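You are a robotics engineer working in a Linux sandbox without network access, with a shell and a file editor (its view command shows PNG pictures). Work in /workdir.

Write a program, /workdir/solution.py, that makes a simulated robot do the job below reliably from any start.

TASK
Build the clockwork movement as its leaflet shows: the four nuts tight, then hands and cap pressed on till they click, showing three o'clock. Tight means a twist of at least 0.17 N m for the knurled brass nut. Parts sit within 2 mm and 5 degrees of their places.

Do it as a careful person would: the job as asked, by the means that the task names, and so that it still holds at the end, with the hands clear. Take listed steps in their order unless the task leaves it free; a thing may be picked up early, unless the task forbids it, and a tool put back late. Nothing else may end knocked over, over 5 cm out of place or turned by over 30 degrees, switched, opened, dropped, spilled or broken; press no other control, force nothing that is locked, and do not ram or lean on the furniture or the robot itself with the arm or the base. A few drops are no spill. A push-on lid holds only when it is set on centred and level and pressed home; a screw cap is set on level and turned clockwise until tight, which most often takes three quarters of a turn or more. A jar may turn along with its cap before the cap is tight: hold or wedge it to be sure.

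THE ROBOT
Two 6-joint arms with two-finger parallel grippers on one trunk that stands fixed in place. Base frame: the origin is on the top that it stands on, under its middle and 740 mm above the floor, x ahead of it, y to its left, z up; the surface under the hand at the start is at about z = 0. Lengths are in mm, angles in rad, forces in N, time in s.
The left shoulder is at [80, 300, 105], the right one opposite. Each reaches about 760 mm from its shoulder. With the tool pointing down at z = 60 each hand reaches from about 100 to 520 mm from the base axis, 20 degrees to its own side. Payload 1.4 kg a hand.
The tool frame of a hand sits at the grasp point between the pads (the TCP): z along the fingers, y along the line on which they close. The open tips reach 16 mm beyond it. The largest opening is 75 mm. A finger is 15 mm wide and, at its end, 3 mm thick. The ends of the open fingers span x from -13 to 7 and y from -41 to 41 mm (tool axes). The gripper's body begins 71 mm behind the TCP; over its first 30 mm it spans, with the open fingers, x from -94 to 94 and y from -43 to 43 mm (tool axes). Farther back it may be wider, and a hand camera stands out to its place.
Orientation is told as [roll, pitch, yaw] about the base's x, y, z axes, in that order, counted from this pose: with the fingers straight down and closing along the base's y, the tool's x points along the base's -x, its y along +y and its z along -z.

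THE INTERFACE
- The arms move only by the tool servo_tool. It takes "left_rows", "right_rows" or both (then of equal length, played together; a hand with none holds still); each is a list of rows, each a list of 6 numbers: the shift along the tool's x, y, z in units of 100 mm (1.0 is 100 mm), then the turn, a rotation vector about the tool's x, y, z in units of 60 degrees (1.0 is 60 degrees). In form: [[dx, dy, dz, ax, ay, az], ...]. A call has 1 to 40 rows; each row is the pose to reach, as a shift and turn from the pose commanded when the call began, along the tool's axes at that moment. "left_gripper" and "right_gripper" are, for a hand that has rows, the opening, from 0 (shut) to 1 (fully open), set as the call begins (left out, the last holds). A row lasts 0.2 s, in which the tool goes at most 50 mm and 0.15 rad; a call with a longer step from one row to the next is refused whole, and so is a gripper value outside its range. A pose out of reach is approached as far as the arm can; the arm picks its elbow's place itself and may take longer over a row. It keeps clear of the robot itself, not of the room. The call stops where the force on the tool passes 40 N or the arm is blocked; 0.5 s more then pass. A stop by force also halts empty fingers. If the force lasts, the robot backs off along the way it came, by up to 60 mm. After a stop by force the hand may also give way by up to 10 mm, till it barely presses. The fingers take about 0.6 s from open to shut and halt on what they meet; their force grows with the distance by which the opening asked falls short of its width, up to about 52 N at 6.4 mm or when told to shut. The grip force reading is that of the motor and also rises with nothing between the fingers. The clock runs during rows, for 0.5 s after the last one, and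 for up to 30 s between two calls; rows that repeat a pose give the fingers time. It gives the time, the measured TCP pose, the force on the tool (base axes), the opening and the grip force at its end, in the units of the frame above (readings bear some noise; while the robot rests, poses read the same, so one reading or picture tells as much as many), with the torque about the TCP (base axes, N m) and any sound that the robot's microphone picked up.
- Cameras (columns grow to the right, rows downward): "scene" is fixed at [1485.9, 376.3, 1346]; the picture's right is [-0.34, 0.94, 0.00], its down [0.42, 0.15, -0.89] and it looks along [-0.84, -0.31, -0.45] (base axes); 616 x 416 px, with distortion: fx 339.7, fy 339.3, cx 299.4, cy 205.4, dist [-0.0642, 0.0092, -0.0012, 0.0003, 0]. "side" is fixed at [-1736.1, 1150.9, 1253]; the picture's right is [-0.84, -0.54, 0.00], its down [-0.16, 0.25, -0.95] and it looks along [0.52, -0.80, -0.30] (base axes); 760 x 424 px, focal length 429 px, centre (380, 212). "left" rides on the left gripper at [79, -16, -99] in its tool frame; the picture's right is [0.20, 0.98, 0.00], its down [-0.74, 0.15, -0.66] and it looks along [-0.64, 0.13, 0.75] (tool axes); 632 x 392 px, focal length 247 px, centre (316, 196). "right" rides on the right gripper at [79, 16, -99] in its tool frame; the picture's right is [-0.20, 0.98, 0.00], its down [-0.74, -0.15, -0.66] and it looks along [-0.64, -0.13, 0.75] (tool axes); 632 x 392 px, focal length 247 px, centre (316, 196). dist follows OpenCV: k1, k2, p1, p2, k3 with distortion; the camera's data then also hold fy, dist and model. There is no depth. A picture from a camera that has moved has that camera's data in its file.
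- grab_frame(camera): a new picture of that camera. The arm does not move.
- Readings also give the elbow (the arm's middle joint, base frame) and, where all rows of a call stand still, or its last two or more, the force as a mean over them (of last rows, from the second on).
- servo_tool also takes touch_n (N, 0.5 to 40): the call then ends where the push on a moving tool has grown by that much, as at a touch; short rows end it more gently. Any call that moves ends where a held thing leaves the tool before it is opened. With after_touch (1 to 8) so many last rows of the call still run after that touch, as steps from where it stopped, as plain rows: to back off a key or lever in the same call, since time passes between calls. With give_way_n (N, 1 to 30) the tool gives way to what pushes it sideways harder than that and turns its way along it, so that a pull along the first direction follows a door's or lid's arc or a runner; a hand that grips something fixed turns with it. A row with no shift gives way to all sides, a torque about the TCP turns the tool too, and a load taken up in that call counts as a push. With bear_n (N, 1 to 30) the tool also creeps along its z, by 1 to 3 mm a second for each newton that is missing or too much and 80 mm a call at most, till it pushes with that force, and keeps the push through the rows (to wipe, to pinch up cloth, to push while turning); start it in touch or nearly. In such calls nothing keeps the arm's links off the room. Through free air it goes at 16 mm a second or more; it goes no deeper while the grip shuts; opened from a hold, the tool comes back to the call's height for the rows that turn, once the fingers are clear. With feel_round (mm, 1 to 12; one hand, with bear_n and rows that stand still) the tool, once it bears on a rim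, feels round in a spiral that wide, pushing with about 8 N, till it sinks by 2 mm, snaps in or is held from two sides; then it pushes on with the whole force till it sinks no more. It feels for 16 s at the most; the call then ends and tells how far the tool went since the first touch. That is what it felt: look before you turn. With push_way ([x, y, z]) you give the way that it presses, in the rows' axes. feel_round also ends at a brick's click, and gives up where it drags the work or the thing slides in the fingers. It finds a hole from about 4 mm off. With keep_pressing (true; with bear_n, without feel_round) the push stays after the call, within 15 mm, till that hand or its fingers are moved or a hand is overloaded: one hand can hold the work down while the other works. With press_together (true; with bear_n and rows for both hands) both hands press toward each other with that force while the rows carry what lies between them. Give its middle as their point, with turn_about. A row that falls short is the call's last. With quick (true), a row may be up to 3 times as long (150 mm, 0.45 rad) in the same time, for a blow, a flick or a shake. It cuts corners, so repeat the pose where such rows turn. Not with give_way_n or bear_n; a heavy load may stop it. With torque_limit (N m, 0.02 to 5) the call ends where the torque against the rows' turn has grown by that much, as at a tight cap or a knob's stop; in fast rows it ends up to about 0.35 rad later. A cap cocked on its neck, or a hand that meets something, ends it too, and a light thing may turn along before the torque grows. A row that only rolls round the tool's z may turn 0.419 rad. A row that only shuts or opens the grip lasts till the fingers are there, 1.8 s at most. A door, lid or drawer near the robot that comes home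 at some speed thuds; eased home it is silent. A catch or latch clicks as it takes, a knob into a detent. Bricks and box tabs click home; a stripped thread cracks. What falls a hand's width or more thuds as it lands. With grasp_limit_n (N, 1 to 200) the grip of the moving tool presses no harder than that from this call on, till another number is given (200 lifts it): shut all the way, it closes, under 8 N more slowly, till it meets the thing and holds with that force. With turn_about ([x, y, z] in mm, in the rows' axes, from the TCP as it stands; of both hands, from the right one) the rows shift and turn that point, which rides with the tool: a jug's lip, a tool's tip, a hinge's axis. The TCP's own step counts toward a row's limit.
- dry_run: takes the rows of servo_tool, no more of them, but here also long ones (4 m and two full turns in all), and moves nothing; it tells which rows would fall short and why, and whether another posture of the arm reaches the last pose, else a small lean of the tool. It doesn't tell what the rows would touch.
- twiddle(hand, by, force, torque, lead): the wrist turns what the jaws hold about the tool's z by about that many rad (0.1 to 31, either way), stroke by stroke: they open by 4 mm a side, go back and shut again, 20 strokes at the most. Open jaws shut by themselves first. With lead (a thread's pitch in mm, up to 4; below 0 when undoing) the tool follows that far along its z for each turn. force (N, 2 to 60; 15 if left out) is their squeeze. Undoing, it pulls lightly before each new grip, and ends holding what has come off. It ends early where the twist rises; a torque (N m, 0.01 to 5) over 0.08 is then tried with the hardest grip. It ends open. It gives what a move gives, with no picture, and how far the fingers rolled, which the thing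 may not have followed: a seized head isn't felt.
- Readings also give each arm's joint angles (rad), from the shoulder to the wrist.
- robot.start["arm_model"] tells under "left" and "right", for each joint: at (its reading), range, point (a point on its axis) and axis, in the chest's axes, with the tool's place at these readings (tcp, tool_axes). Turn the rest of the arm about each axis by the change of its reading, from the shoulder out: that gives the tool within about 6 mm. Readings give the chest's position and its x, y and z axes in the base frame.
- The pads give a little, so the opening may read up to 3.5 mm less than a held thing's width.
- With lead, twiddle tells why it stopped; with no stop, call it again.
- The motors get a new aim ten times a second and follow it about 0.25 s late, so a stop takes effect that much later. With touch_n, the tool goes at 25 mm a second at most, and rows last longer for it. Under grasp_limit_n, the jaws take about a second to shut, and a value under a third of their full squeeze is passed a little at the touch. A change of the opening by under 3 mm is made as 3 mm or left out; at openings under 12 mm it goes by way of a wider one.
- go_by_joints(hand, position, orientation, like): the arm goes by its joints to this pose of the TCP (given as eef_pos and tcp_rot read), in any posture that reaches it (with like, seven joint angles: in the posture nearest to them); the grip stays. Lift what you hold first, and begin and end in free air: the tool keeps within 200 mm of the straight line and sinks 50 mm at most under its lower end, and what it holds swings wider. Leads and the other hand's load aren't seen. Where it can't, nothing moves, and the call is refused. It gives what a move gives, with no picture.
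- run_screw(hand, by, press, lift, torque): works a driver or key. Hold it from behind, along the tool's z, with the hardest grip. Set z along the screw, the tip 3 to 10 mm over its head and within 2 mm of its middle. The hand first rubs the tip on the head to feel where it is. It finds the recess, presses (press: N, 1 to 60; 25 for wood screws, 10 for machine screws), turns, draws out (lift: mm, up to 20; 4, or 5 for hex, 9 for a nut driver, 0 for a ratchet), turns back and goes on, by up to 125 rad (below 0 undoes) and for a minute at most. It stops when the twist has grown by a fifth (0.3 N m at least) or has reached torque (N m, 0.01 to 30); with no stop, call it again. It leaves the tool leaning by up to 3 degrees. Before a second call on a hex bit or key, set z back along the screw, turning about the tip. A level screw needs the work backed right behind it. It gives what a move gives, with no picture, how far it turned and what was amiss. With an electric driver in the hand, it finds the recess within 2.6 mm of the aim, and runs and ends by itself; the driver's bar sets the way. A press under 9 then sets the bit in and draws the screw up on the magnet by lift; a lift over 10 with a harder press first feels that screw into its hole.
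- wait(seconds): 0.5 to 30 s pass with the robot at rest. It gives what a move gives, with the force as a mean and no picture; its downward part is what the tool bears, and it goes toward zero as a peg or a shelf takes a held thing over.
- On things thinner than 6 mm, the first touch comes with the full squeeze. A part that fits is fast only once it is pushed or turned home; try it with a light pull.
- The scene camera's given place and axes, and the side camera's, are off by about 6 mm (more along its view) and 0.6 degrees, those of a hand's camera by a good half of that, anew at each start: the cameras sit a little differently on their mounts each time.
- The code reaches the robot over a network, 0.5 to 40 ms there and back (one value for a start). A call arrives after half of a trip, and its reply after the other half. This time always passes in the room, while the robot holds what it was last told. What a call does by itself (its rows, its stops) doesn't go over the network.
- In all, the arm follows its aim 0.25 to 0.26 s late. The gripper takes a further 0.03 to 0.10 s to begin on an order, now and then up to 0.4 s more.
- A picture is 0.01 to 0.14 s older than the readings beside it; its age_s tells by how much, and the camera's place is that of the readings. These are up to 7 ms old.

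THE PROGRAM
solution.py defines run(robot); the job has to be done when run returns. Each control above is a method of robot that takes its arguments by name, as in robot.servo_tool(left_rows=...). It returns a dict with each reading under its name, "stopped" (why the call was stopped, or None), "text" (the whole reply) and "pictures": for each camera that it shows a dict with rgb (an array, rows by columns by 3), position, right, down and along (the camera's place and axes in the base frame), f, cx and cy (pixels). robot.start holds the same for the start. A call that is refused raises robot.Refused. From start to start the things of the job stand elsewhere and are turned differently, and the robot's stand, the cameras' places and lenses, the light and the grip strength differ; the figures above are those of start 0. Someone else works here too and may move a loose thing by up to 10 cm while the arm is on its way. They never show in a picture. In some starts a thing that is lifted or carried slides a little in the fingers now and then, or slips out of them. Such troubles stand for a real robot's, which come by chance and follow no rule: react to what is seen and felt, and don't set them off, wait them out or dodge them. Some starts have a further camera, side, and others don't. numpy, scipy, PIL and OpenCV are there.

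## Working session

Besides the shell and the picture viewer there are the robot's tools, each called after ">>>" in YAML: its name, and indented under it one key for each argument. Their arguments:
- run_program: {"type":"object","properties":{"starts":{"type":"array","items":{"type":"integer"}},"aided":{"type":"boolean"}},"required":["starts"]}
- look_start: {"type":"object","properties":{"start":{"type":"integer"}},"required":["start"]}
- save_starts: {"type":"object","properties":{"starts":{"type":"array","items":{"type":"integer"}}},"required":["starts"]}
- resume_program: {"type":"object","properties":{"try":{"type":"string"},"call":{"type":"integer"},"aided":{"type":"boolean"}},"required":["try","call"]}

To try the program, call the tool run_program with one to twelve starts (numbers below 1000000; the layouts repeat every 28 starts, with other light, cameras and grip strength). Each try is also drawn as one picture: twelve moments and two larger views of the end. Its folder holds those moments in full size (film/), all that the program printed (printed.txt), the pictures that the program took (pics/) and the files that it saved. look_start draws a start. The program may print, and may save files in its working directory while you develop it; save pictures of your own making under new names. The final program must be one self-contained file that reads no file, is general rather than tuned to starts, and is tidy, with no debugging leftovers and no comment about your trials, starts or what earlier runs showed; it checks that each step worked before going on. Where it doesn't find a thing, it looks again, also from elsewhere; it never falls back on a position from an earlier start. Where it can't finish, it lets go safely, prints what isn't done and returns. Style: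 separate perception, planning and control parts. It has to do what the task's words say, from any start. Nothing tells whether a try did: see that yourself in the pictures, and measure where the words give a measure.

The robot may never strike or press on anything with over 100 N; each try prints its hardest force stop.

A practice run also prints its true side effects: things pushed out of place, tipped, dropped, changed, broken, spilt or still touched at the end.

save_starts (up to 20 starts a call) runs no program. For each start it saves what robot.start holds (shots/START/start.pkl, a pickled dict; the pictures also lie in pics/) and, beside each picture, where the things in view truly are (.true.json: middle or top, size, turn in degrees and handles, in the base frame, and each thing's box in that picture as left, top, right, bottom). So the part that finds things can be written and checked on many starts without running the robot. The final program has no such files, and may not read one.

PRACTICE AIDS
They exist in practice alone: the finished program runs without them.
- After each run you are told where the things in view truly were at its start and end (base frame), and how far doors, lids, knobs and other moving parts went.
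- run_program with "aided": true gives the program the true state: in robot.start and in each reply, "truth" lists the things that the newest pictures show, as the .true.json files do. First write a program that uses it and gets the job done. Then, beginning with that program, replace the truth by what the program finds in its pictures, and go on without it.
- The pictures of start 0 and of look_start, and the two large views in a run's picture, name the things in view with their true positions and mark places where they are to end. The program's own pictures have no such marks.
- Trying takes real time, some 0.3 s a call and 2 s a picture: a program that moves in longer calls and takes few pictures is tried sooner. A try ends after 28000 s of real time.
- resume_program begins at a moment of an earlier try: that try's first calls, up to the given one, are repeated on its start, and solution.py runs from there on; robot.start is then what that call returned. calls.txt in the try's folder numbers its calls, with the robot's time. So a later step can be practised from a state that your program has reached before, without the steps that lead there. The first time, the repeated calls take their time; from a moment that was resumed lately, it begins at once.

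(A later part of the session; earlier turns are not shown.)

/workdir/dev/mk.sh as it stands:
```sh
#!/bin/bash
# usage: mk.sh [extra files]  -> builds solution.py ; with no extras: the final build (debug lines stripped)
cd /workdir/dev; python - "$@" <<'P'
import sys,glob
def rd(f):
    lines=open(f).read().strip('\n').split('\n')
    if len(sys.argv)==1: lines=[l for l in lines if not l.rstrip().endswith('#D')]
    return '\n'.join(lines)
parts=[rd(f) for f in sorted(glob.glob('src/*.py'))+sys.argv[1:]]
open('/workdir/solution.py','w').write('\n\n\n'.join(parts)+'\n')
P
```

```bash
cd /workdir/dev; cat src/60_job*
```

```text
# =============================================================================
# Control: the job
# =============================================================================

TIGHT_TWIST = 0.25


class Job:
    """Works through the leaflet, one part after the other."""

    def __init__(self, robot):
        self.robot, self.belief = robot, Belief()
        self.hands = [Hand(robot, side, self.belief) for side in ("left", "right")]
        self.scene = Scene(self.belief)
        self.planner = Planner(self.scene, self.hands)
        self.plate, self.steps = self.scene.plate, leaflet()
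        self.busy = None

    # ------------------------------------------------------------------ moving

    def go(self, hand, posture, opening=None):
        """Takes a hand to a posture, after the other one has made room. Tells whether it could."""
        if hand is not self.busy:
            self.park()
        routes = self.planner.routes(hand, posture, hand.opening if opening is None else opening)
        route = next(filter(hand.is_clear, islice(routes, 8)), None)
        if route:
            self.busy = hand
            hand.follow(route, opening=opening)
            hand.take_up_sag(0.7)
        return bool(route)

    def park(self):
        if self.busy and not self.go(self.busy, PARK):
            raise Mishap("an arm finds no way back")
        self.busy = None

    def travel(self, hand, target, opening=None):
        posture, margin = hand.solve(target)
        if margin < 0 or not self.go(hand, posture, opening):
            raise Mishap("the arm cannot get there")
        log("    travel", self.robot.n, "spare %.1f" % self.planner.spare, tw(twist_between(target, hand.tool.frame)))  #D

    # ------------------------------------------------------------------ looking

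    def look(self, hand, needed=(), sought=()):
        """Measures the parts in a new picture. Returns the needed ones that it lacks."""
        shot, scene, seen = hand.shoot(), self.scene, []
        note_before(self, shot)  #D
        msg = []  #D
        if hand.held:
            hand.held.loosen(spread(0.5, 0.01))
        for part in sorted(scene.known, key=lambda part: -part.kind.radius):
            if part in needed or scene.in_view(shot, part) > 0.3:
                if scene.observe(shot, part, most_surprise=16 if part is hand.held else 45):
                    seen.append(part)
                msg.append("%s%s %.2f/%d/%.0f" % ("" if part in seen else "!!", short(part), part.last[0].support, part.last[0].count, part.last[1]))  #D
        seen += [part.parent for part in seen if part.kind in (FRONT_PLATE, DIAL)]
        lacking = [part for part in needed
                   if part not in seen and not scene.observe_near(shot, part)]
        msg += ["NEAR %s %s %.2f" % (short(part), part not in lacking, part.last[0].support) for part in needed if part not in seen]  #D
        for part in sought:
            if not part.sightings:
                scene.search(shot, part)
                if part.sightings: msg.append("+%s %.2f" % (short(part), max(t[2].support for t in scene.trials)))  #D
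        note_look(self, shot, msg, any(part not in seen for part in needed) or bool(sought))  #D
        return lacking

    def survey(self):
        """Calibrates both cameras and looks over the table for the whole kit."""
        for hand in self.hands:
            self.scene.calibrate_mount(Shot(hand, self.robot.start["pictures"][hand.side]))
        for hand in self.hands:
            hand.follow([RAISED])
            for k, posture in enumerate(LOOKOUTS[hand.side]):
                hand.follow([np.array(posture)], opening=0)
                kinds = (TRAIN * (self.plate.sightings > 0) if hand.side == "left"
                         else [FRONT_PLATE, DIAL] + SMALL_PARTS * (k > 0))
                self.look(hand, sought=[part for part in self.scene.parts
                                        if part.kind in (BACK_PLATE, *kinds)])
            hand.follow([PARK])
        log('missing', [p.kind.name for p in self.scene.parts if not p.sightings])  #D
        self.find(self.scene.parts)
        if not self.plate.sightings:
            raise Mishap("the back plate is nowhere to be seen")
        self.planner.fence_off_leaflet()

    def find(self, parts):
        """Looks for those parts that are missing. Each loss of one brings another way first."""
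        losses = max((part.losses for part in parts if not part.sightings), default=0)
        ways = [self.look_nearby, self.look_for_tumbled, self.look_all_over]
        for way in np.roll(ways, 1 - losses):
            missing = [part for part in parts if not part.sightings]
            if missing:
                way(missing)

    def look_nearby(self, missing):
        """Looks from above where lost parts were last."""
        for part in (part for part in missing if part.losses):
            hand, postures = self.planner.lookouts_round(part.frame[:3, 3])
            for posture in postures:
                if not part.sightings and self.go(hand, posture, 0):
                    self.look(hand, sought=[part])

    def look_for_tumbled(self, missing):
        for part in (part for part in missing if part.losses and part is not self.plate):
            hand, postures = self.planner.lookouts_round(part.frame[:3, 3])
            views = []
            for posture in postures:
                if self.go(hand, posture, 0):
                    self.look(hand)
                    views.append(View(hand.shot, self.scene.known))
            save_views(self, views, part)  #D
            if len(views) > 1:
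                search_tumbled(views, self.scene, part)

    def look_all_over(self, missing):
        """Looks from all lookouts and then from beside them."""
        side = "left" if missing[0].kind in (BACK_PLATE, *TRAIN) else "right"
        for change in (0, (0.25, 0.1, 0, -0.1, 0, 0.3), (-0.25, 0.15, -0.1, 0, 0.1, -0.3)):
            for hand in sorted(self.hands, key=lambda hand: hand.side != side):
                for posture in LOOKOUTS[hand.side]:
                    if all(part.sightings for part in missing):
                        return
                    if self.go(hand, np.add(posture, change), 0):
                        self.look(hand, sought=missing)

    def look_at_plate(self, hand, *parts):
        if self.plate in self.look(hand, [self.plate, *parts]):
            self.scene.forget(self.plate)
            raise Mishap("the back plate is not where it was")

    def look_with_load(self, grip):
        if grip.base:
            self.look_at_plate(grip.hand, grip.part)
        else:
            self.look(grip.hand, [grip.part])

    # ------------------------------------------------------------------ taking and placing

    def plan(self, step):
        loose = [part for part in self.scene.of_kind(step.kind) if part.parent is None]
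        self.find(loose)
        loose = [part for part in loose if part.sightings]
        if not loose:
            raise Impasse(f"the {step.kind.name} is nowhere to be seen")
        if any(part.frame[0, 3] < NEAR_ROBOT for part in loose):
            self.park()
        step.grip = grip = self.planner.choose_grip(step, loose)
        if grip is None:
            raise Impasse(f"the {step.kind.name} is out of reach")
        step.tried.append((grip.hand, grip.part.frame @ grip.tool))
        log(step.kind.name, grip.note, grip.part.frame[:3, 3].round())  #D

    def take(self, step):
        """Closes the fingers on a part, after a look whether it is still there."""
        grip = step.grip
        hand, part, expected = grip.hand, grip.part, grip.part.frame
        self.travel(hand, shifted(expected @ grip.tool, Z * step.lift), step.width + JAW_PLAY)
        if self.look(hand, [part]) and part.parent is None:
            self.scene.forget(part)
            self.look(hand, sought=[part])
        if not part.sightings or np.linalg.norm(twist_between(expected, part.frame)[:3]) > 12:
            raise Mishap("it is not where it was")
        if not hand.is_clear([hand.solve(part.frame @ grip.tool, hand.posture)[0]]):
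            raise Mishap("the arm cannot get down to it")
        hand.settle(shifted(part.frame @ grip.tool, Z * (step.lift - 8)), tolerance=1.0)
        hand.rise(8 - step.lift, 6)
        above = hand.tool.frame[2, 3] - (part.frame @ grip.tool)[2, 3]
        log("    at grip", tw(twist_between(part.frame @ grip.tool, hand.tool.frame)))  #D
        if above > (8 if part.toppled else 5):
            raise Mishap("something is in the fingers' way")
        if above > 0.8:
            hand.rise(-above, 3)
        hand.grip(0)
        hand.sounds.clear()
        log("    width", hand.opening, tw(twist_between(part.frame @ grip.tool, hand.tool.frame)))  #D
        if abs(hand.opening - step.width) > 2.8:
            raise Mishap("the fingers did not close on it")
        if part.parent is None:
            grip.origin = grip.place() if part.toppled else part.frame
        part.hand_over(hand.tool, spread(1.0, 0.02 + 0.08 * np.abs(part.frame[:3, 2])))
        hand.held = part

    def fetch(self, step):
        self.plan(step)
        self.take(step)
        step.grip.hand.rise(step.lift, 6)
        self.look(step.grip.hand, [step.grip.part])

    def stir(self, grip, level, reach):
        """Circles and rocks a part that bears on something, so that it may find its hole."""
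        hand, yaw = grip.hand, 2 * reach / max(grip.part.kind.radius, 30)
        hand.sweep([shifted(grip.over_place(max(level - 5, -4), yaw * np.sin(2 * phase)),
                            np.r_[polar(reach, phase), 0])
                    for phase in np.linspace(0, 2 * np.pi, 25)])
        hand.line_to(shifted(hand.tool.frame, -4 * Z), 3)
        report(self, "stirred", grip)  #D

    def enter(self, grip, approach, entry, slack):
        """Brings a held part over the tips of its pins and a little way down them."""
        hand, passed = grip.hand, max(entry - 5, slack)
        self.travel(hand, grip.over_place(approach))
        if approach > entry + 15:
            self.look_with_load(grip)
            hand.settle(grip.over_place(approach - 4), grip.part.local[:3, 3], 2.0)
            hand.line_to(grip.over_place(entry + 12), 6)
        for reach in (0, 0, 1.5, 2.5, 3.5):
            self.look_with_load(grip)
            hand.settle(grip.over_place(entry + 4), grip.part.local[:3, 3])
            hand.rise(-13, 3)
            report(self, "gate", grip)  #D
            if reach and grip.offset()[2] > passed:
                self.stir(grip, grip.offset()[2], reach)
            if grip.offset()[2] <= passed:
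                return
            if grip.base and abs(entry - grip.offset()[2]) < 6:
                self.scene.feel(grip.part, grip.base, entry - grip.offset()[2])
            hand.rise(14)
        raise Mishap("it does not go on its pin")

    def lower(self, grip, slack):
        """Slides a held part down to its place, stirring it where it sticks."""
        hand = grip.hand
        for reach in (1.0, 2.0, 3.5, None):
            if grip.offset()[2] > 8:
                hand.rise(4 - grip.offset()[2], 5, touch_n=10)
            hand.line_to(shifted(hand.goal, Z * (max(-grip.offset()[2] - 4, -8)
                                                 + hand.tool.frame[2, 3] - hand.goal[2, 3])), 3)
            report(self, "lowered", grip)  #D
            if grip.offset()[2] < slack or hand.clicked:
                return
            if reach:
                hand.line_to(grip.over_place(grip.offset()[2] + 3), 4)
                self.look_with_load(grip)
                self.stir(grip, grip.offset()[2] - 3, reach)
        raise Mishap("it sticks on its way down")

    def seat(self, step):
        """Takes a part down its pins, rightly turned, and presses it on if it is to click."""
        grip, hand = step.grip, step.grip.hand
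        for tries_left in (3, 2, 1, 0):
            self.lower(grip, step.slack)
            self.look_with_load(grip)
            report(self, "seated", grip)  #D
            height, yaw = grip.offset()[[2, 5]]
            true = height < step.slack + 0.5 and (step.kind not in AIMED or abs(yaw) < 0.025)
            if true or not tries_left or hand.clicked:
                break
            hand.settle(grip.over_place(height + 2), grip.part.local[:3, 3], 1.5)
        if step.kind in PRESSED:
            if not hand.clicked:
                hand.press(grip.part.local[:3, 3], 28, 6)
            step.fast = hand.clicked

    def let_go(self, step, grip):
        hand, part = grip.hand, grip.part
        grip.tool = inverse(part.local)
        part.hand_over(grip.base, spread(0.7, (0.01, 0.01, 0.06)))
        hand.held = None
        hand.grip(step.width + JAW_PLAY - 2)
        hand.rise(max(step.entry - 15, 22) if grip.base else step.lift)
        if self.look(hand, [part]):
            hand.back_off(25)
            self.look(hand, [part])
        report(self, "released", grip)  #D

    def fit(self, step):
        """Carries a held part to the back plate and sets it in its place."""
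        grip = step.grip
        self.enter(grip, step.approach, step.entry, step.slack)
        for gate in step.gates[1:]:
            level = gate - grip.seat[2, 3]
            grip.hand.line_to(grip.over_place(level + 4), 5, touch_n=10)
            self.look_with_load(grip)
            grip.hand.line_to(grip.over_place(level + 3), 3)
        self.seat(step)
        self.let_go(step, grip)

    def set_down(self, step, seat):
        """Puts a held part on the table, or back on what it waited on."""
        grip = replace(step.grip, base=None, seat=seat)
        slack = 4.0 if step.kind.rest and seat[2, 3] > step.kind.rest / 2 else step.lift
        self.enter(grip, step.lift + 4, step.lift - 8, slack)
        self.lower(grip, slack)
        self.let_go(step, grip)

    def refit(self, step):
        """Takes hold of a part on its pins once more. One that has clicked is pulled off."""
        grip, hand = step.grip, step.grip.hand
        self.take(step)
        step.refits += 1
        if step.fast:
            hand.press(grip.part.local[:3, 3], -32, 5)
            if hand.heard("pop"):
                step.fast = False
                hand.sounds.clear()
                hand.line_to(grip.over_place(step.entry + 12), 4)
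                return
            hand.line_to(grip.over_place(0), 3)
        else:
            self.seat(step)
        self.let_go(step, grip)

    def recover(self, step):
        """Gets the busy hand clear of things after a mishap. It keeps what it still holds."""
        hand, grip = self.busy, step.grip
        if hand is None:
            return
        if hand.held is None:
            if hand.goal[2, 3] < ARBOR_TOP + 40:
                hand.grip(max(hand.opening, step.width) + 8)
                hand.back_off(35)
            return
        offset = grip.offset()
        on_pins = grip.base and np.linalg.norm(offset[:2]) < 8 and offset[2] < step.entry + 8
        hand.grip(0)
        if hand.opening < step.width - 4:
            self.look_for_fallen(step, on_pins)
        elif on_pins:
            hand.rise(step.entry + 11 - offset[2], 6)

    def look_for_fallen(self, step, on_pins):
        """A part has left the fingers. It may have slid down its pins; else it is sought anew."""
        grip, hand, part = step.grip, step.grip.hand, step.grip.part
        hand.held = None
        self.scene.forget(part)
        hand.back_off(35, opening=step.width + JAW_PLAY)
        if on_pins:
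            part.reset(grip.base, grip.seat, spread((0.5, 0.5, 2), (0.01, 0.01, 0.2)))
            if self.look(hand, [part]):
                self.scene.forget(part)

    # ------------------------------------------------------------------ making fast

    def tighten(self, step):
        """Runs a nut down stroke by stroke till a second, slow stroke proves it tight."""
        nut, opening = step.grip.part, 36.0

        def axis(height=0.0):
            return carry(self.plate.frame, (*step.grip.seat[:2, 3], NUT_GRIP_LEVEL + height))

        def heading():
            return middle + wrap(yaw_of(hand.goal @ pose(rotation=TOOL_DOWN)) - middle)

        def arc(start, end, pace, sink=0.0):
            shares = np.linspace(0, 1, 2 + int(abs(end - start) / pace))[1:]
            return [tool_pose(axis(-sink * share), start + (end - start) * share, tilt)
                    for share in shares]

        def stroke(start, end, pace):
            """Tells whether the twist ended the stroke, and how far it went."""
            hand.sweep(arc(heading(), start, 0.14), 2, opening=opening)
            free = hand.sweep(arc(start, end, pace, 1.0), 3, opening=0, torque_limit=TIGHT_TWIST)
            log("    stroke", self.robot.n, free, "%.2f" % (start - heading()), "tip", (carry(hand.tool.frame, (4 * np.sin(tilt) - 1, 0, TIP)) - axis()).round(1), hand.reading("contact_force"), hand.reading("moment"), hand.opening)  #D
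            if abs(hand.opening - step.width) > 2.8:
                raise Mishap("the fingers lost hold of it")
            return not free, start - heading()

        hand, headings, tilt = self.planner.choose_stroke(nut, axis(), opening)
        if len(headings) < 5:
            raise Impasse("a nut's stud is out of reach")
        first, middle, last = headings[0], headings.mean(), headings[-1]
        log("  tighten", hand.side, "stroke %.2f tilt %.2f" % (first - last, tilt))  #D
        self.travel(hand, tool_pose(axis(24), middle, tilt), opening)
        self.look_at_plate(hand)
        hand.settle(tool_pose(axis(16), middle, tilt), tolerance=1.0)
        hand.rise(-16, 6)
        turned, tight = 0.0, False
        while turned < 55 and not tight:
            resisted, angle = stroke(first, last, 0.14)
            turned += max(angle, 0.5)
            if resisted:
                resisted, angle = stroke(middle, max(middle - 0.6, last), 0.03)
                tight = resisted and angle < 0.2
        hand.grip(opening)
        hand.line_to(tool_pose(axis(22), heading(), tilt))
        step.grip.seat = flat(*step.grip.seat[:2, 3], NUT_TIGHT)
        nut.reset(self.plate, step.grip.seat, spread((0.5, 0.5, 2.5), 0.01))
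        self.look(hand, [nut])
        step.fast = tight and step.grip.offset()[2] < 2.5
        log("    nut at", nut.local[:3, 3], "turned %.1f" % turned, step.fast)  #D

    def press_from_above(self, step):
        """Presses a hand's hub, with the arbor between the fingertips, or the cap's top."""
        part = step.grip.part
        opening, top = (0.0, 12.0) if step.kind is CAP else (7.5, 8.0)

        def point(height):
            return carry(self.plate.frame, Z * (part.local[2, 3] + top + height))

        hand, headings, tilt = self.planner.choose_stroke(part, point(20), opening)
        if not len(headings):
            raise Impasse(f"the {part.kind.name} is out of reach")
        heading, clear = headings.mean(), max(ARBOR_TOP + 3 - part.local[2, 3] - top, 4)
        self.travel(hand, tool_pose(point(clear + 10), heading, tilt), opening)
        self.look_at_plate(hand)
        hand.settle(tool_pose(point(clear), heading, tilt))
        hand.sounds.clear()
        hand.rise(-clear - 2, 3)
        hand.press((0, 0, TIP), 32, 8)
        hand.rise(clear + 18, 6)
        part.loosen(spread((0.2, 0.2, 2), 0.03))
        lacking = self.look(hand, [part])
        step.fast = hand.clicked or not lacking and -3 < step.grip.offset()[2] < 0.8
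        report(self, "pressed", step.grip)  #D

    # ------------------------------------------------------------------ the leaflet

    def fault(self, step):
        """What is still wrong with a step, or None."""
        if step.grip is None or step.grip.part.parent is not self.plate:
            return "not fitted"
        offset = step.grip.offset()
        if step.kind is NUT:
            return None if step.fast else "not tight"
        most_turn, most_height = (0.055, 2.2) if step.refits < 2 else (0.087, 3.5)
        if step.kind in AIMED and abs(offset[5]) > most_turn:
            return "turned"
        if step.kind in PRESSED:
            return None if step.fast else "not pressed home"
        return "not down" if offset[2] > most_height else None

    def advance(self, step, carried):
        """Does the next thing that a step needs. A part that would not go on is gripped anew."""
        self.find([self.plate])
        if not self.plate.sightings:
            raise Impasse("the back plate is nowhere to be seen")
        fault = self.fault(step)
        if fault == "not tight":
            self.tighten(step)
        elif fault == "not pressed home":
            self.press_from_above(step)
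        elif fault != "not fitted":
            self.refit(step)
        elif not (step.grip and step.grip.hand.held):
            self.fetch(step)
        elif step.grip.base is None:
            self.set_down(step, self.planner.spot_in_reach(step))
        elif carried > 2:
            self.set_down(step, step.grip.origin)
        else:
            self.fit(step)

    def carry_out(self, step):
        carried, attempts = 0, Counter()
        while fault := self.fault(step):
            attempts[fault] += 1
            if attempts[fault] > (30 if fault == "not fitted" else 6):
                raise Impasse(f"the {step.kind.name} is still {fault}")
            carried = carried + 1 if step.grip and step.grip.hand.held else 0
            try:
                try:
                    self.advance(step, carried)
                except Mishap as mishap:
                    print(f"{step.kind.name}: {mishap}")
                    log("MISHAP", self.robot.n, step.kind.name, mishap); save_state(self, "m%d" % self.robot.n)  #D
                    self.recover(step)
            except Mishap as mishap:
                print(f"{step.kind.name}, while getting clear: {mishap}")
                log("MISHAP2", self.robot.n, mishap)  #D

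    def withdraw(self):
        """Puts back what is still held, or else lowers it till it rests, and gets clear."""
        hand = self.busy
        for step in self.steps:
            if hand and step.grip and step.grip.part is hand.held:
                with suppress(Mishap):
                    self.set_down(step, step.grip.origin)
        if hand and hand.held:
            with suppress(Mishap):
                hand.rise(-hand.held.frame[2, 3], 5, touch_n=8)
            hand.held = None
            with suppress(Mishap):
                hand.grip(hand.opening + JAW_PLAY)
                hand.rise(40)
        with suppress(Mishap):
            self.park()

    def build(self):
        try:
            self.survey()
            for step in self.steps:
                self.carry_out(step)
                save_state(self, "s%d" % self.steps.index(step))  #D
        except (Mishap, Impasse) as trouble:
            print(f"Giving up: {trouble}.")
            log("Impasse", trouble)  #D
        finally:
            self.withdraw()
        undone = [f"{step.kind.name} {self.fault(step)}" for step in self.steps if self.fault(step)]
        print(f"Not done: {', '.join(undone)}." if undone else "The movement is built.")
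        log("FINISHED", undone)  #D


def run(robot):
    Job(robot).build()
```

```bash
cd /workdir/dev; cat t36.py; cat pics.py; cat hook.py; cat x1.py x7.py x2.py; ls /workdir | head -50
```

```text
# survey pictures again: how the small parts are found with the new models
exec(open('/workdir/solution.py').read())
import re,sys,os,collections
S=collections.defaultdict(list)
def shot_of(job,raw):
    side=raw.split('_')[-1][:-4]; hand=[h for h in job.hands if h.side==side][0]
    j=json.load(open(glob.glob(os.path.dirname(raw)+'/pics/003_left.json' if side=='left' else os.path.dirname(raw)+'/pics/013_right.json')[0]))
    d={k:j[k] for k in j if k in ('f','cx','cy','fy','dist')}; d['rgb']=cv2.imread(raw)[...,::-1]
    return Shot(hand,d)
import json
if __name__=='__main__':
  for run in sorted(glob.glob('/workdir/runs/'+sys.argv[1])):
    last=load_state(sorted(glob.glob(run+'/ck_s0.pkl'))[0],None)
    out=[]
    for n in (15,17,19,21,23):
        raw=glob.glob(run+'/raw%03d_right.png'%n)
        if not raw: continue
        for kind in CLOCK_HANDS:
            job=load_state(run+'/pre%03d.pkl'%n,None); shot=shot_of(job,raw[0])
            part=job.scene.of_kind(kind)[0]; ref=last.scene.of_kind(kind)[0].frame
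            job.scene.forget(part); part.losses=0
            if job.scene.search(shot,part):
                t=twist_between(ref,part.frame); b,s=pointer_colour(shot.picture,shot.hand.camera.frame,part.frame,kind,np.radians([-3,0,3]))
                bad=np.linalg.norm(t[:2])>15 or abs(t[5])>0.15
                out.append('%s%.2f'%(kind.name[0].upper()+'!%.0f,%.0f!'%(np.linalg.norm(t[:2]),np.degrees(t[5])) if bad else kind.name[0],(b/np.maximum(s,.01)).max()))
            else: out.append('-')
    print(run[-12:],*out)
import cv2,numpy as np,glob,re,pickle,os
def picmap(run):
    calls=pickle.load(open('/workdir/runs/%s/calls.pkl'%run,'rb'))
    ns=[c[0] for c in calls if c[1]=='grab_frame']
    fs=sorted([f for f in glob.glob('/workdir/runs/%s/pics/*.png'%run) if not os.path.basename(f).startswith('000')],key=lambda f:int(os.path.basename(f).split('_')[0]))
    return ns,fs
def crop(f,c=(316,150),r=60,size=405):
    im=cv2.imread(f); x,y=c
    im=im[max(0,y-r):y+r,max(0,x-r):x+r][::-1,::-1]
    im=cv2.resize(im,(size,size),interpolation=cv2.INTER_CUBIC); cv2.putText(im,f.split('/')[-1],(3,14),0,0.5,(255,255,255),1); return im

# ---------------------------------------------------------------- development harness
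import pickle, time, sys, glob, traceback
np.set_printoptions(precision=2, suppress=True, linewidth=220)
class Spy:
    def __init__(s, robot, n=0):
        s._r = robot; s.start = robot.start; s.Refused = robot.Refused; s.n = n; s.log = []
    def __getattr__(s, name):
        f = getattr(s._r, name)
        def call(**kw):
            r = f(**kw); s.n += 1
            s.log.append((s.n, name, kw, {k: v for k, v in r.items() if k != 'pictures'}))
            return r
        return call
class _P(pickle.Pickler):
    def persistent_id(s, o):
        if isinstance(o, Spy): return ('robot', '')
        if isinstance(o, Kind): return ('kind', o.name)
        if isinstance(o, (Shot,)): return ('none', '')
        if isinstance(o, dict) and 'pictures' in o: return ('reply', {k: v for k, v in o.items() if k != 'pictures'})
        if isinstance(o, type) and globals().get(o.__name__) is o and o.__module__ == Kind.__module__: return ('class', o.__name__)
def _new(c): return object.__new__(c)
def _red(s, o):
    if type(o).__module__ == Kind.__module__ and hasattr(o, '__dict__') and not isinstance(o, type): return (object.__new__, (type(o),), o.__dict__)
    return NotImplemented
_P.reducer_override = _red
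def save_state(job, name):
    with open('ck_%s.pkl' % name, 'wb') as f: _P(f).dump((job.robot.n, job))
    log('CKPT', name, 'call', job.robot.n)
def load_state(path, robot):
    spy = Spy(robot) if robot else None
    class U(pickle.Unpickler):
        def persistent_load(s, p):
            return {'robot': lambda: spy, 'kind': lambda: [k for k in KIT if k.name == p[1]][0], 'none': lambda: None, 'reply': lambda: p[1], 'class': lambda: globals()[p[1]]}[p[0]]()
    n, job = U(open(path, 'rb')).load()
    if spy: spy.n = n
    return job
_LOG = []
def log(*a):
    _LOG.append(' '.join(str(x) for x in a))
    with open('log.txt', 'a') as f: f.write(_LOG[-1] + '\n')
def short(p): return "".join(w[:3] for w in p.kind.name.split())
def tw(t): return '[%5.1f %5.1f %5.1f |%5.1f %5.1f %5.1f]' % (*t[:3], *np.degrees(t[3:]))
def overlay_shot(scene, shot, name):
    im = cv2.resize(shot.picture.rgb, None, fx=2, fy=2, interpolation=cv2.INTER_CUBIC); cam = shot.hand.camera.frame
    for k, p in enumerate(scene.known):
        o = trace(shot.picture, cam, p.kind.shape, p.frame, [(q.kind.shape, q.frame) for q in scene.known if q is not p and np.linalg.norm(q.frame[:3, 3] - p.frame[:3, 3]) < q.kind.bulk + p.kind.bulk + 50])
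        for x, y in np.rint(o.pixels * 2 + 0.5).astype(int): im[y, x] = im[y, x - 1] = im[y - 1, x] = [(0, 255, 255), (255, 0, 255), (0, 255, 0), (255, 0, 0)][scene.parts.index(p) % 4]
    cv2.imwrite(name + '.jpg', im[::-1, ::-1, ::-1], [cv2.IMWRITE_JPEG_QUALITY, 92])
def finish(job):
    pickle.dump(job.robot.log, open('calls.pkl', 'wb'))
KEYS = ['stopped', 'text', 'time_s', 'chest position', 'chest axes', 'head pan, tilt', 'taken', 'pictures', 'arm_model', 'truth']
def extras(reply): return [(k, v) for k, v in reply.items() if k not in KEYS and k[:4] not in ('left', 'righ', 'stop')]
_LAG = []
def note_call(hand):
    _LAG.append((hand.side, hand.aim.copy(), hand.tool.joints.copy(), hand.reading('contact_force'), hand.reading('moment'), hand.reply['stopped']))
    e = extras(hand.reply)
    if e or (hand.reply['stopped'] and 'torque grew' not in hand.reply['stopped']): log('      ! call', hand.robot.n, hand.reply['stopped'], e)
_PRE = [None]; _TRUE = {}
def note_before(job, shot):
    import io
    f = io.BytesIO(); _P(f).dump((job.robot.n, job)); _PRE[0] = f.getvalue()
def note_look(job, shot, msg, keep):
    n = job.robot.n
    held = shot.hand.held
    if held is not None:
        g = [s.grip for s in job.steps if s.grip and s.grip.part is held][-1]
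        msg = ['held ' + tw(twist_between(inverse(g.tool), held.local))] + msg
    log('    look', n, shot.hand.side, '|'.join(msg))
    overlay_shot(job.scene, shot, 'o%03d' % n)
    if keep:
        open('pre%03d.pkl' % n, 'wb').write(_PRE[0]); cv2.imwrite('raw%03d_%s.png' % (n, shot.hand.side), shot.picture.rgb[..., ::-1])
    T = job.robot.log[-1][3].get('truth')
    if T:
        T = T['things'] if isinstance(T, dict) else T
        ch = []
        for t in T:
            v = (*t['centre'], t['yaw'], t['tilt']); old = _TRUE.setdefault(t['name'], [])
            if 'brass nut' in t['name']: v = (*v[:3], 0, v[4])
            if 'wick' in t['name']: continue
            if old and not any(np.abs(np.subtract(v, o)).max() < 2.5 for o in (old if 'brass nut' in t['name'] else old[-1:])): ch.append('%s %s' % (t['name'].split()[-2][:5] + t['name'].split()[-1][:2], [int(x) for x in v])); old.append(v)
            if not old or ('brass nut' in t['name'] and n < 30): old.append(v)
        if ch: log('      true:', *ch)
def report(job, tag, g):
    h = g.hand
    log('   ', tag, job.robot.n, 't %.0f' % h.reply['time_s'], tw(g.offset()), 'F', h.reading('contact_force'), 'w', h.opening)
def finish(job):
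    pickle.dump(job.robot.log, open('calls.pkl', 'wb'))
def steps_from(job, first, last=99):
    try:
        for k, step in enumerate(job.steps):
            if first <= k <= last:
                job.carry_out(step); save_state(job, 's%d' % k)
        job.park(); log('FINISHED', [s.fast for s in job.steps[6:]])
    except Exception: log(traceback.format_exc())
    finally: finish(job)

def save_views(job, views, part):
    save_state(job, 'v%d' % job.robot.n)
    pickle.dump(([(v.picture.rgb, v.picture.blind, v.camera) for v in views], job.scene.parts.index(part)), open('views%d.pkl' % job.robot.n, 'wb'))
def run(robot):
    job = Job(Spy(robot))
    try: job.build()
    except Exception: log(traceback.format_exc())
    finally: finish(job)
DROPS, LAST = range(0, 5), 4
def run(robot):
    job = Job(Spy(robot)); rng = np.random.default_rng(int(abs(robot.start['left_eef_pos'][0]) * 10)); done = set(); armed = [None]
    fit, play = Job.fit, Hand.play
    def fit2(self, step):
        k = self.steps.index(step)
        if k in DROPS and k not in done: done.add(k); armed[0] = step.grip.hand
        return fit(self, step)
    def play2(self, aims, opening=None, **o):
        if armed[0] is self and len(aims) > 5:
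            armed[0] = None; n = int(len(aims) * rng.uniform(0.3, 0.8))
            play(self, aims[:n])
            try: play(self, aims[n:n + 2], 40)
            except Mishap: pass
            log('DROPPED at', n, 'of', len(aims), self.held.frame[:3, 3].round())
            raise Mishap('dropped on purpose')
        return play(self, aims, opening, **o)
    Job.fit, Hand.play = fit2, play2
    try:
        job.survey()
        for k, step in enumerate(job.steps[:LAST + 1]):
            try: job.carry_out(step)
            except Impasse as e: log('Impasse', e); print('Impasse', e); job.withdraw()
            save_state(job, 's%d' % k)
        job.park()
    except Exception: log(traceback.format_exc())
    finally: finish(job)
def run(robot):
    job = load_state('/workdir/runs/031_start227/ck_s8.pkl', robot)
    old = job.planner; job.planner = Planner(job.scene, job.hands); job.planner.fixtures += old.fixtures[8:]
    steps_from(job, 9, 9)
dev
pics
runs
shots
solution.py
start0
```

```bash
cd /workdir/dev; sed -i "s#j=json.load(open(glob.glob(os.path.dirname(raw)+'/pics/003_left.json' if side=='left' else os.path.dirname(raw)+'/pics/013_right.json')\[0\]))#j=json.load(open(sorted(glob.glob(os.path.dirname(raw)+'/pics/*_%s.json'%side))[1]))#" t36.py; ./mk.sh hook.py x1.py; ls /workdir/runs/035_start243/ | grep raw | head -12; time python t36.py '035*' 2>&1 | tail -14
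```

```text
raw003_left.png
raw005_left.png
raw007_left.png
raw009_left.png
raw013_right.png
raw015_right.png
raw017_right.png
raw019_right.png
raw021_right.png
raw023_right.png
raw980_right.png
raw984_right.png
035_start227 - H!26,7!0.76 - - M!20,2!1.04 H!20,3!1.02 m1.03 h0.93 m1.03 h0.98
035_start228 - h0.87 - - m0.99 h1.01 m1.04 - m0.96 h1.02
035_start240 - h0.73 - - m0.87 h1.05 m0.96 - m0.81 -
035_start241 - h0.91 - - m0.96 h1.01 m1.02 - m0.93 h0.97
035_start242 - h0.49 - - m0.89 h1.02 m0.88 h0.79 m0.81 h0.94
035_start243 - H!2,-170!0.66 - H!6,-170!1.02 m0.98 H!3,-170!0.89 m0.55 H!2,-170!0.83 m0.73 -
035_start244 - h0.56 - - m0.56 h0.93 m0.59 h0.82 m0.55 -
035_start245 - h0.67 - - m0.97 h1.02 m1.04 h0.98 m0.99 h0.99
035_start246 - h0.91 - h1.03 m0.91 h1.01 m1.03 H!1,-151!0.00 m0.96 -
035_start247 - h0.45 - h1.03 m0.56 h0.99 m0.77 h0.83 - -
035_start248 - h0.68 - h1.01 m0.63 h0.98 m0.58 - - -
035_start249 - h0.59 - - m0.54 h0.89 m0.69 h0.81 m0.58 -
real	3m5.364s
user	3m2.981s
sys	0m0.594s
```

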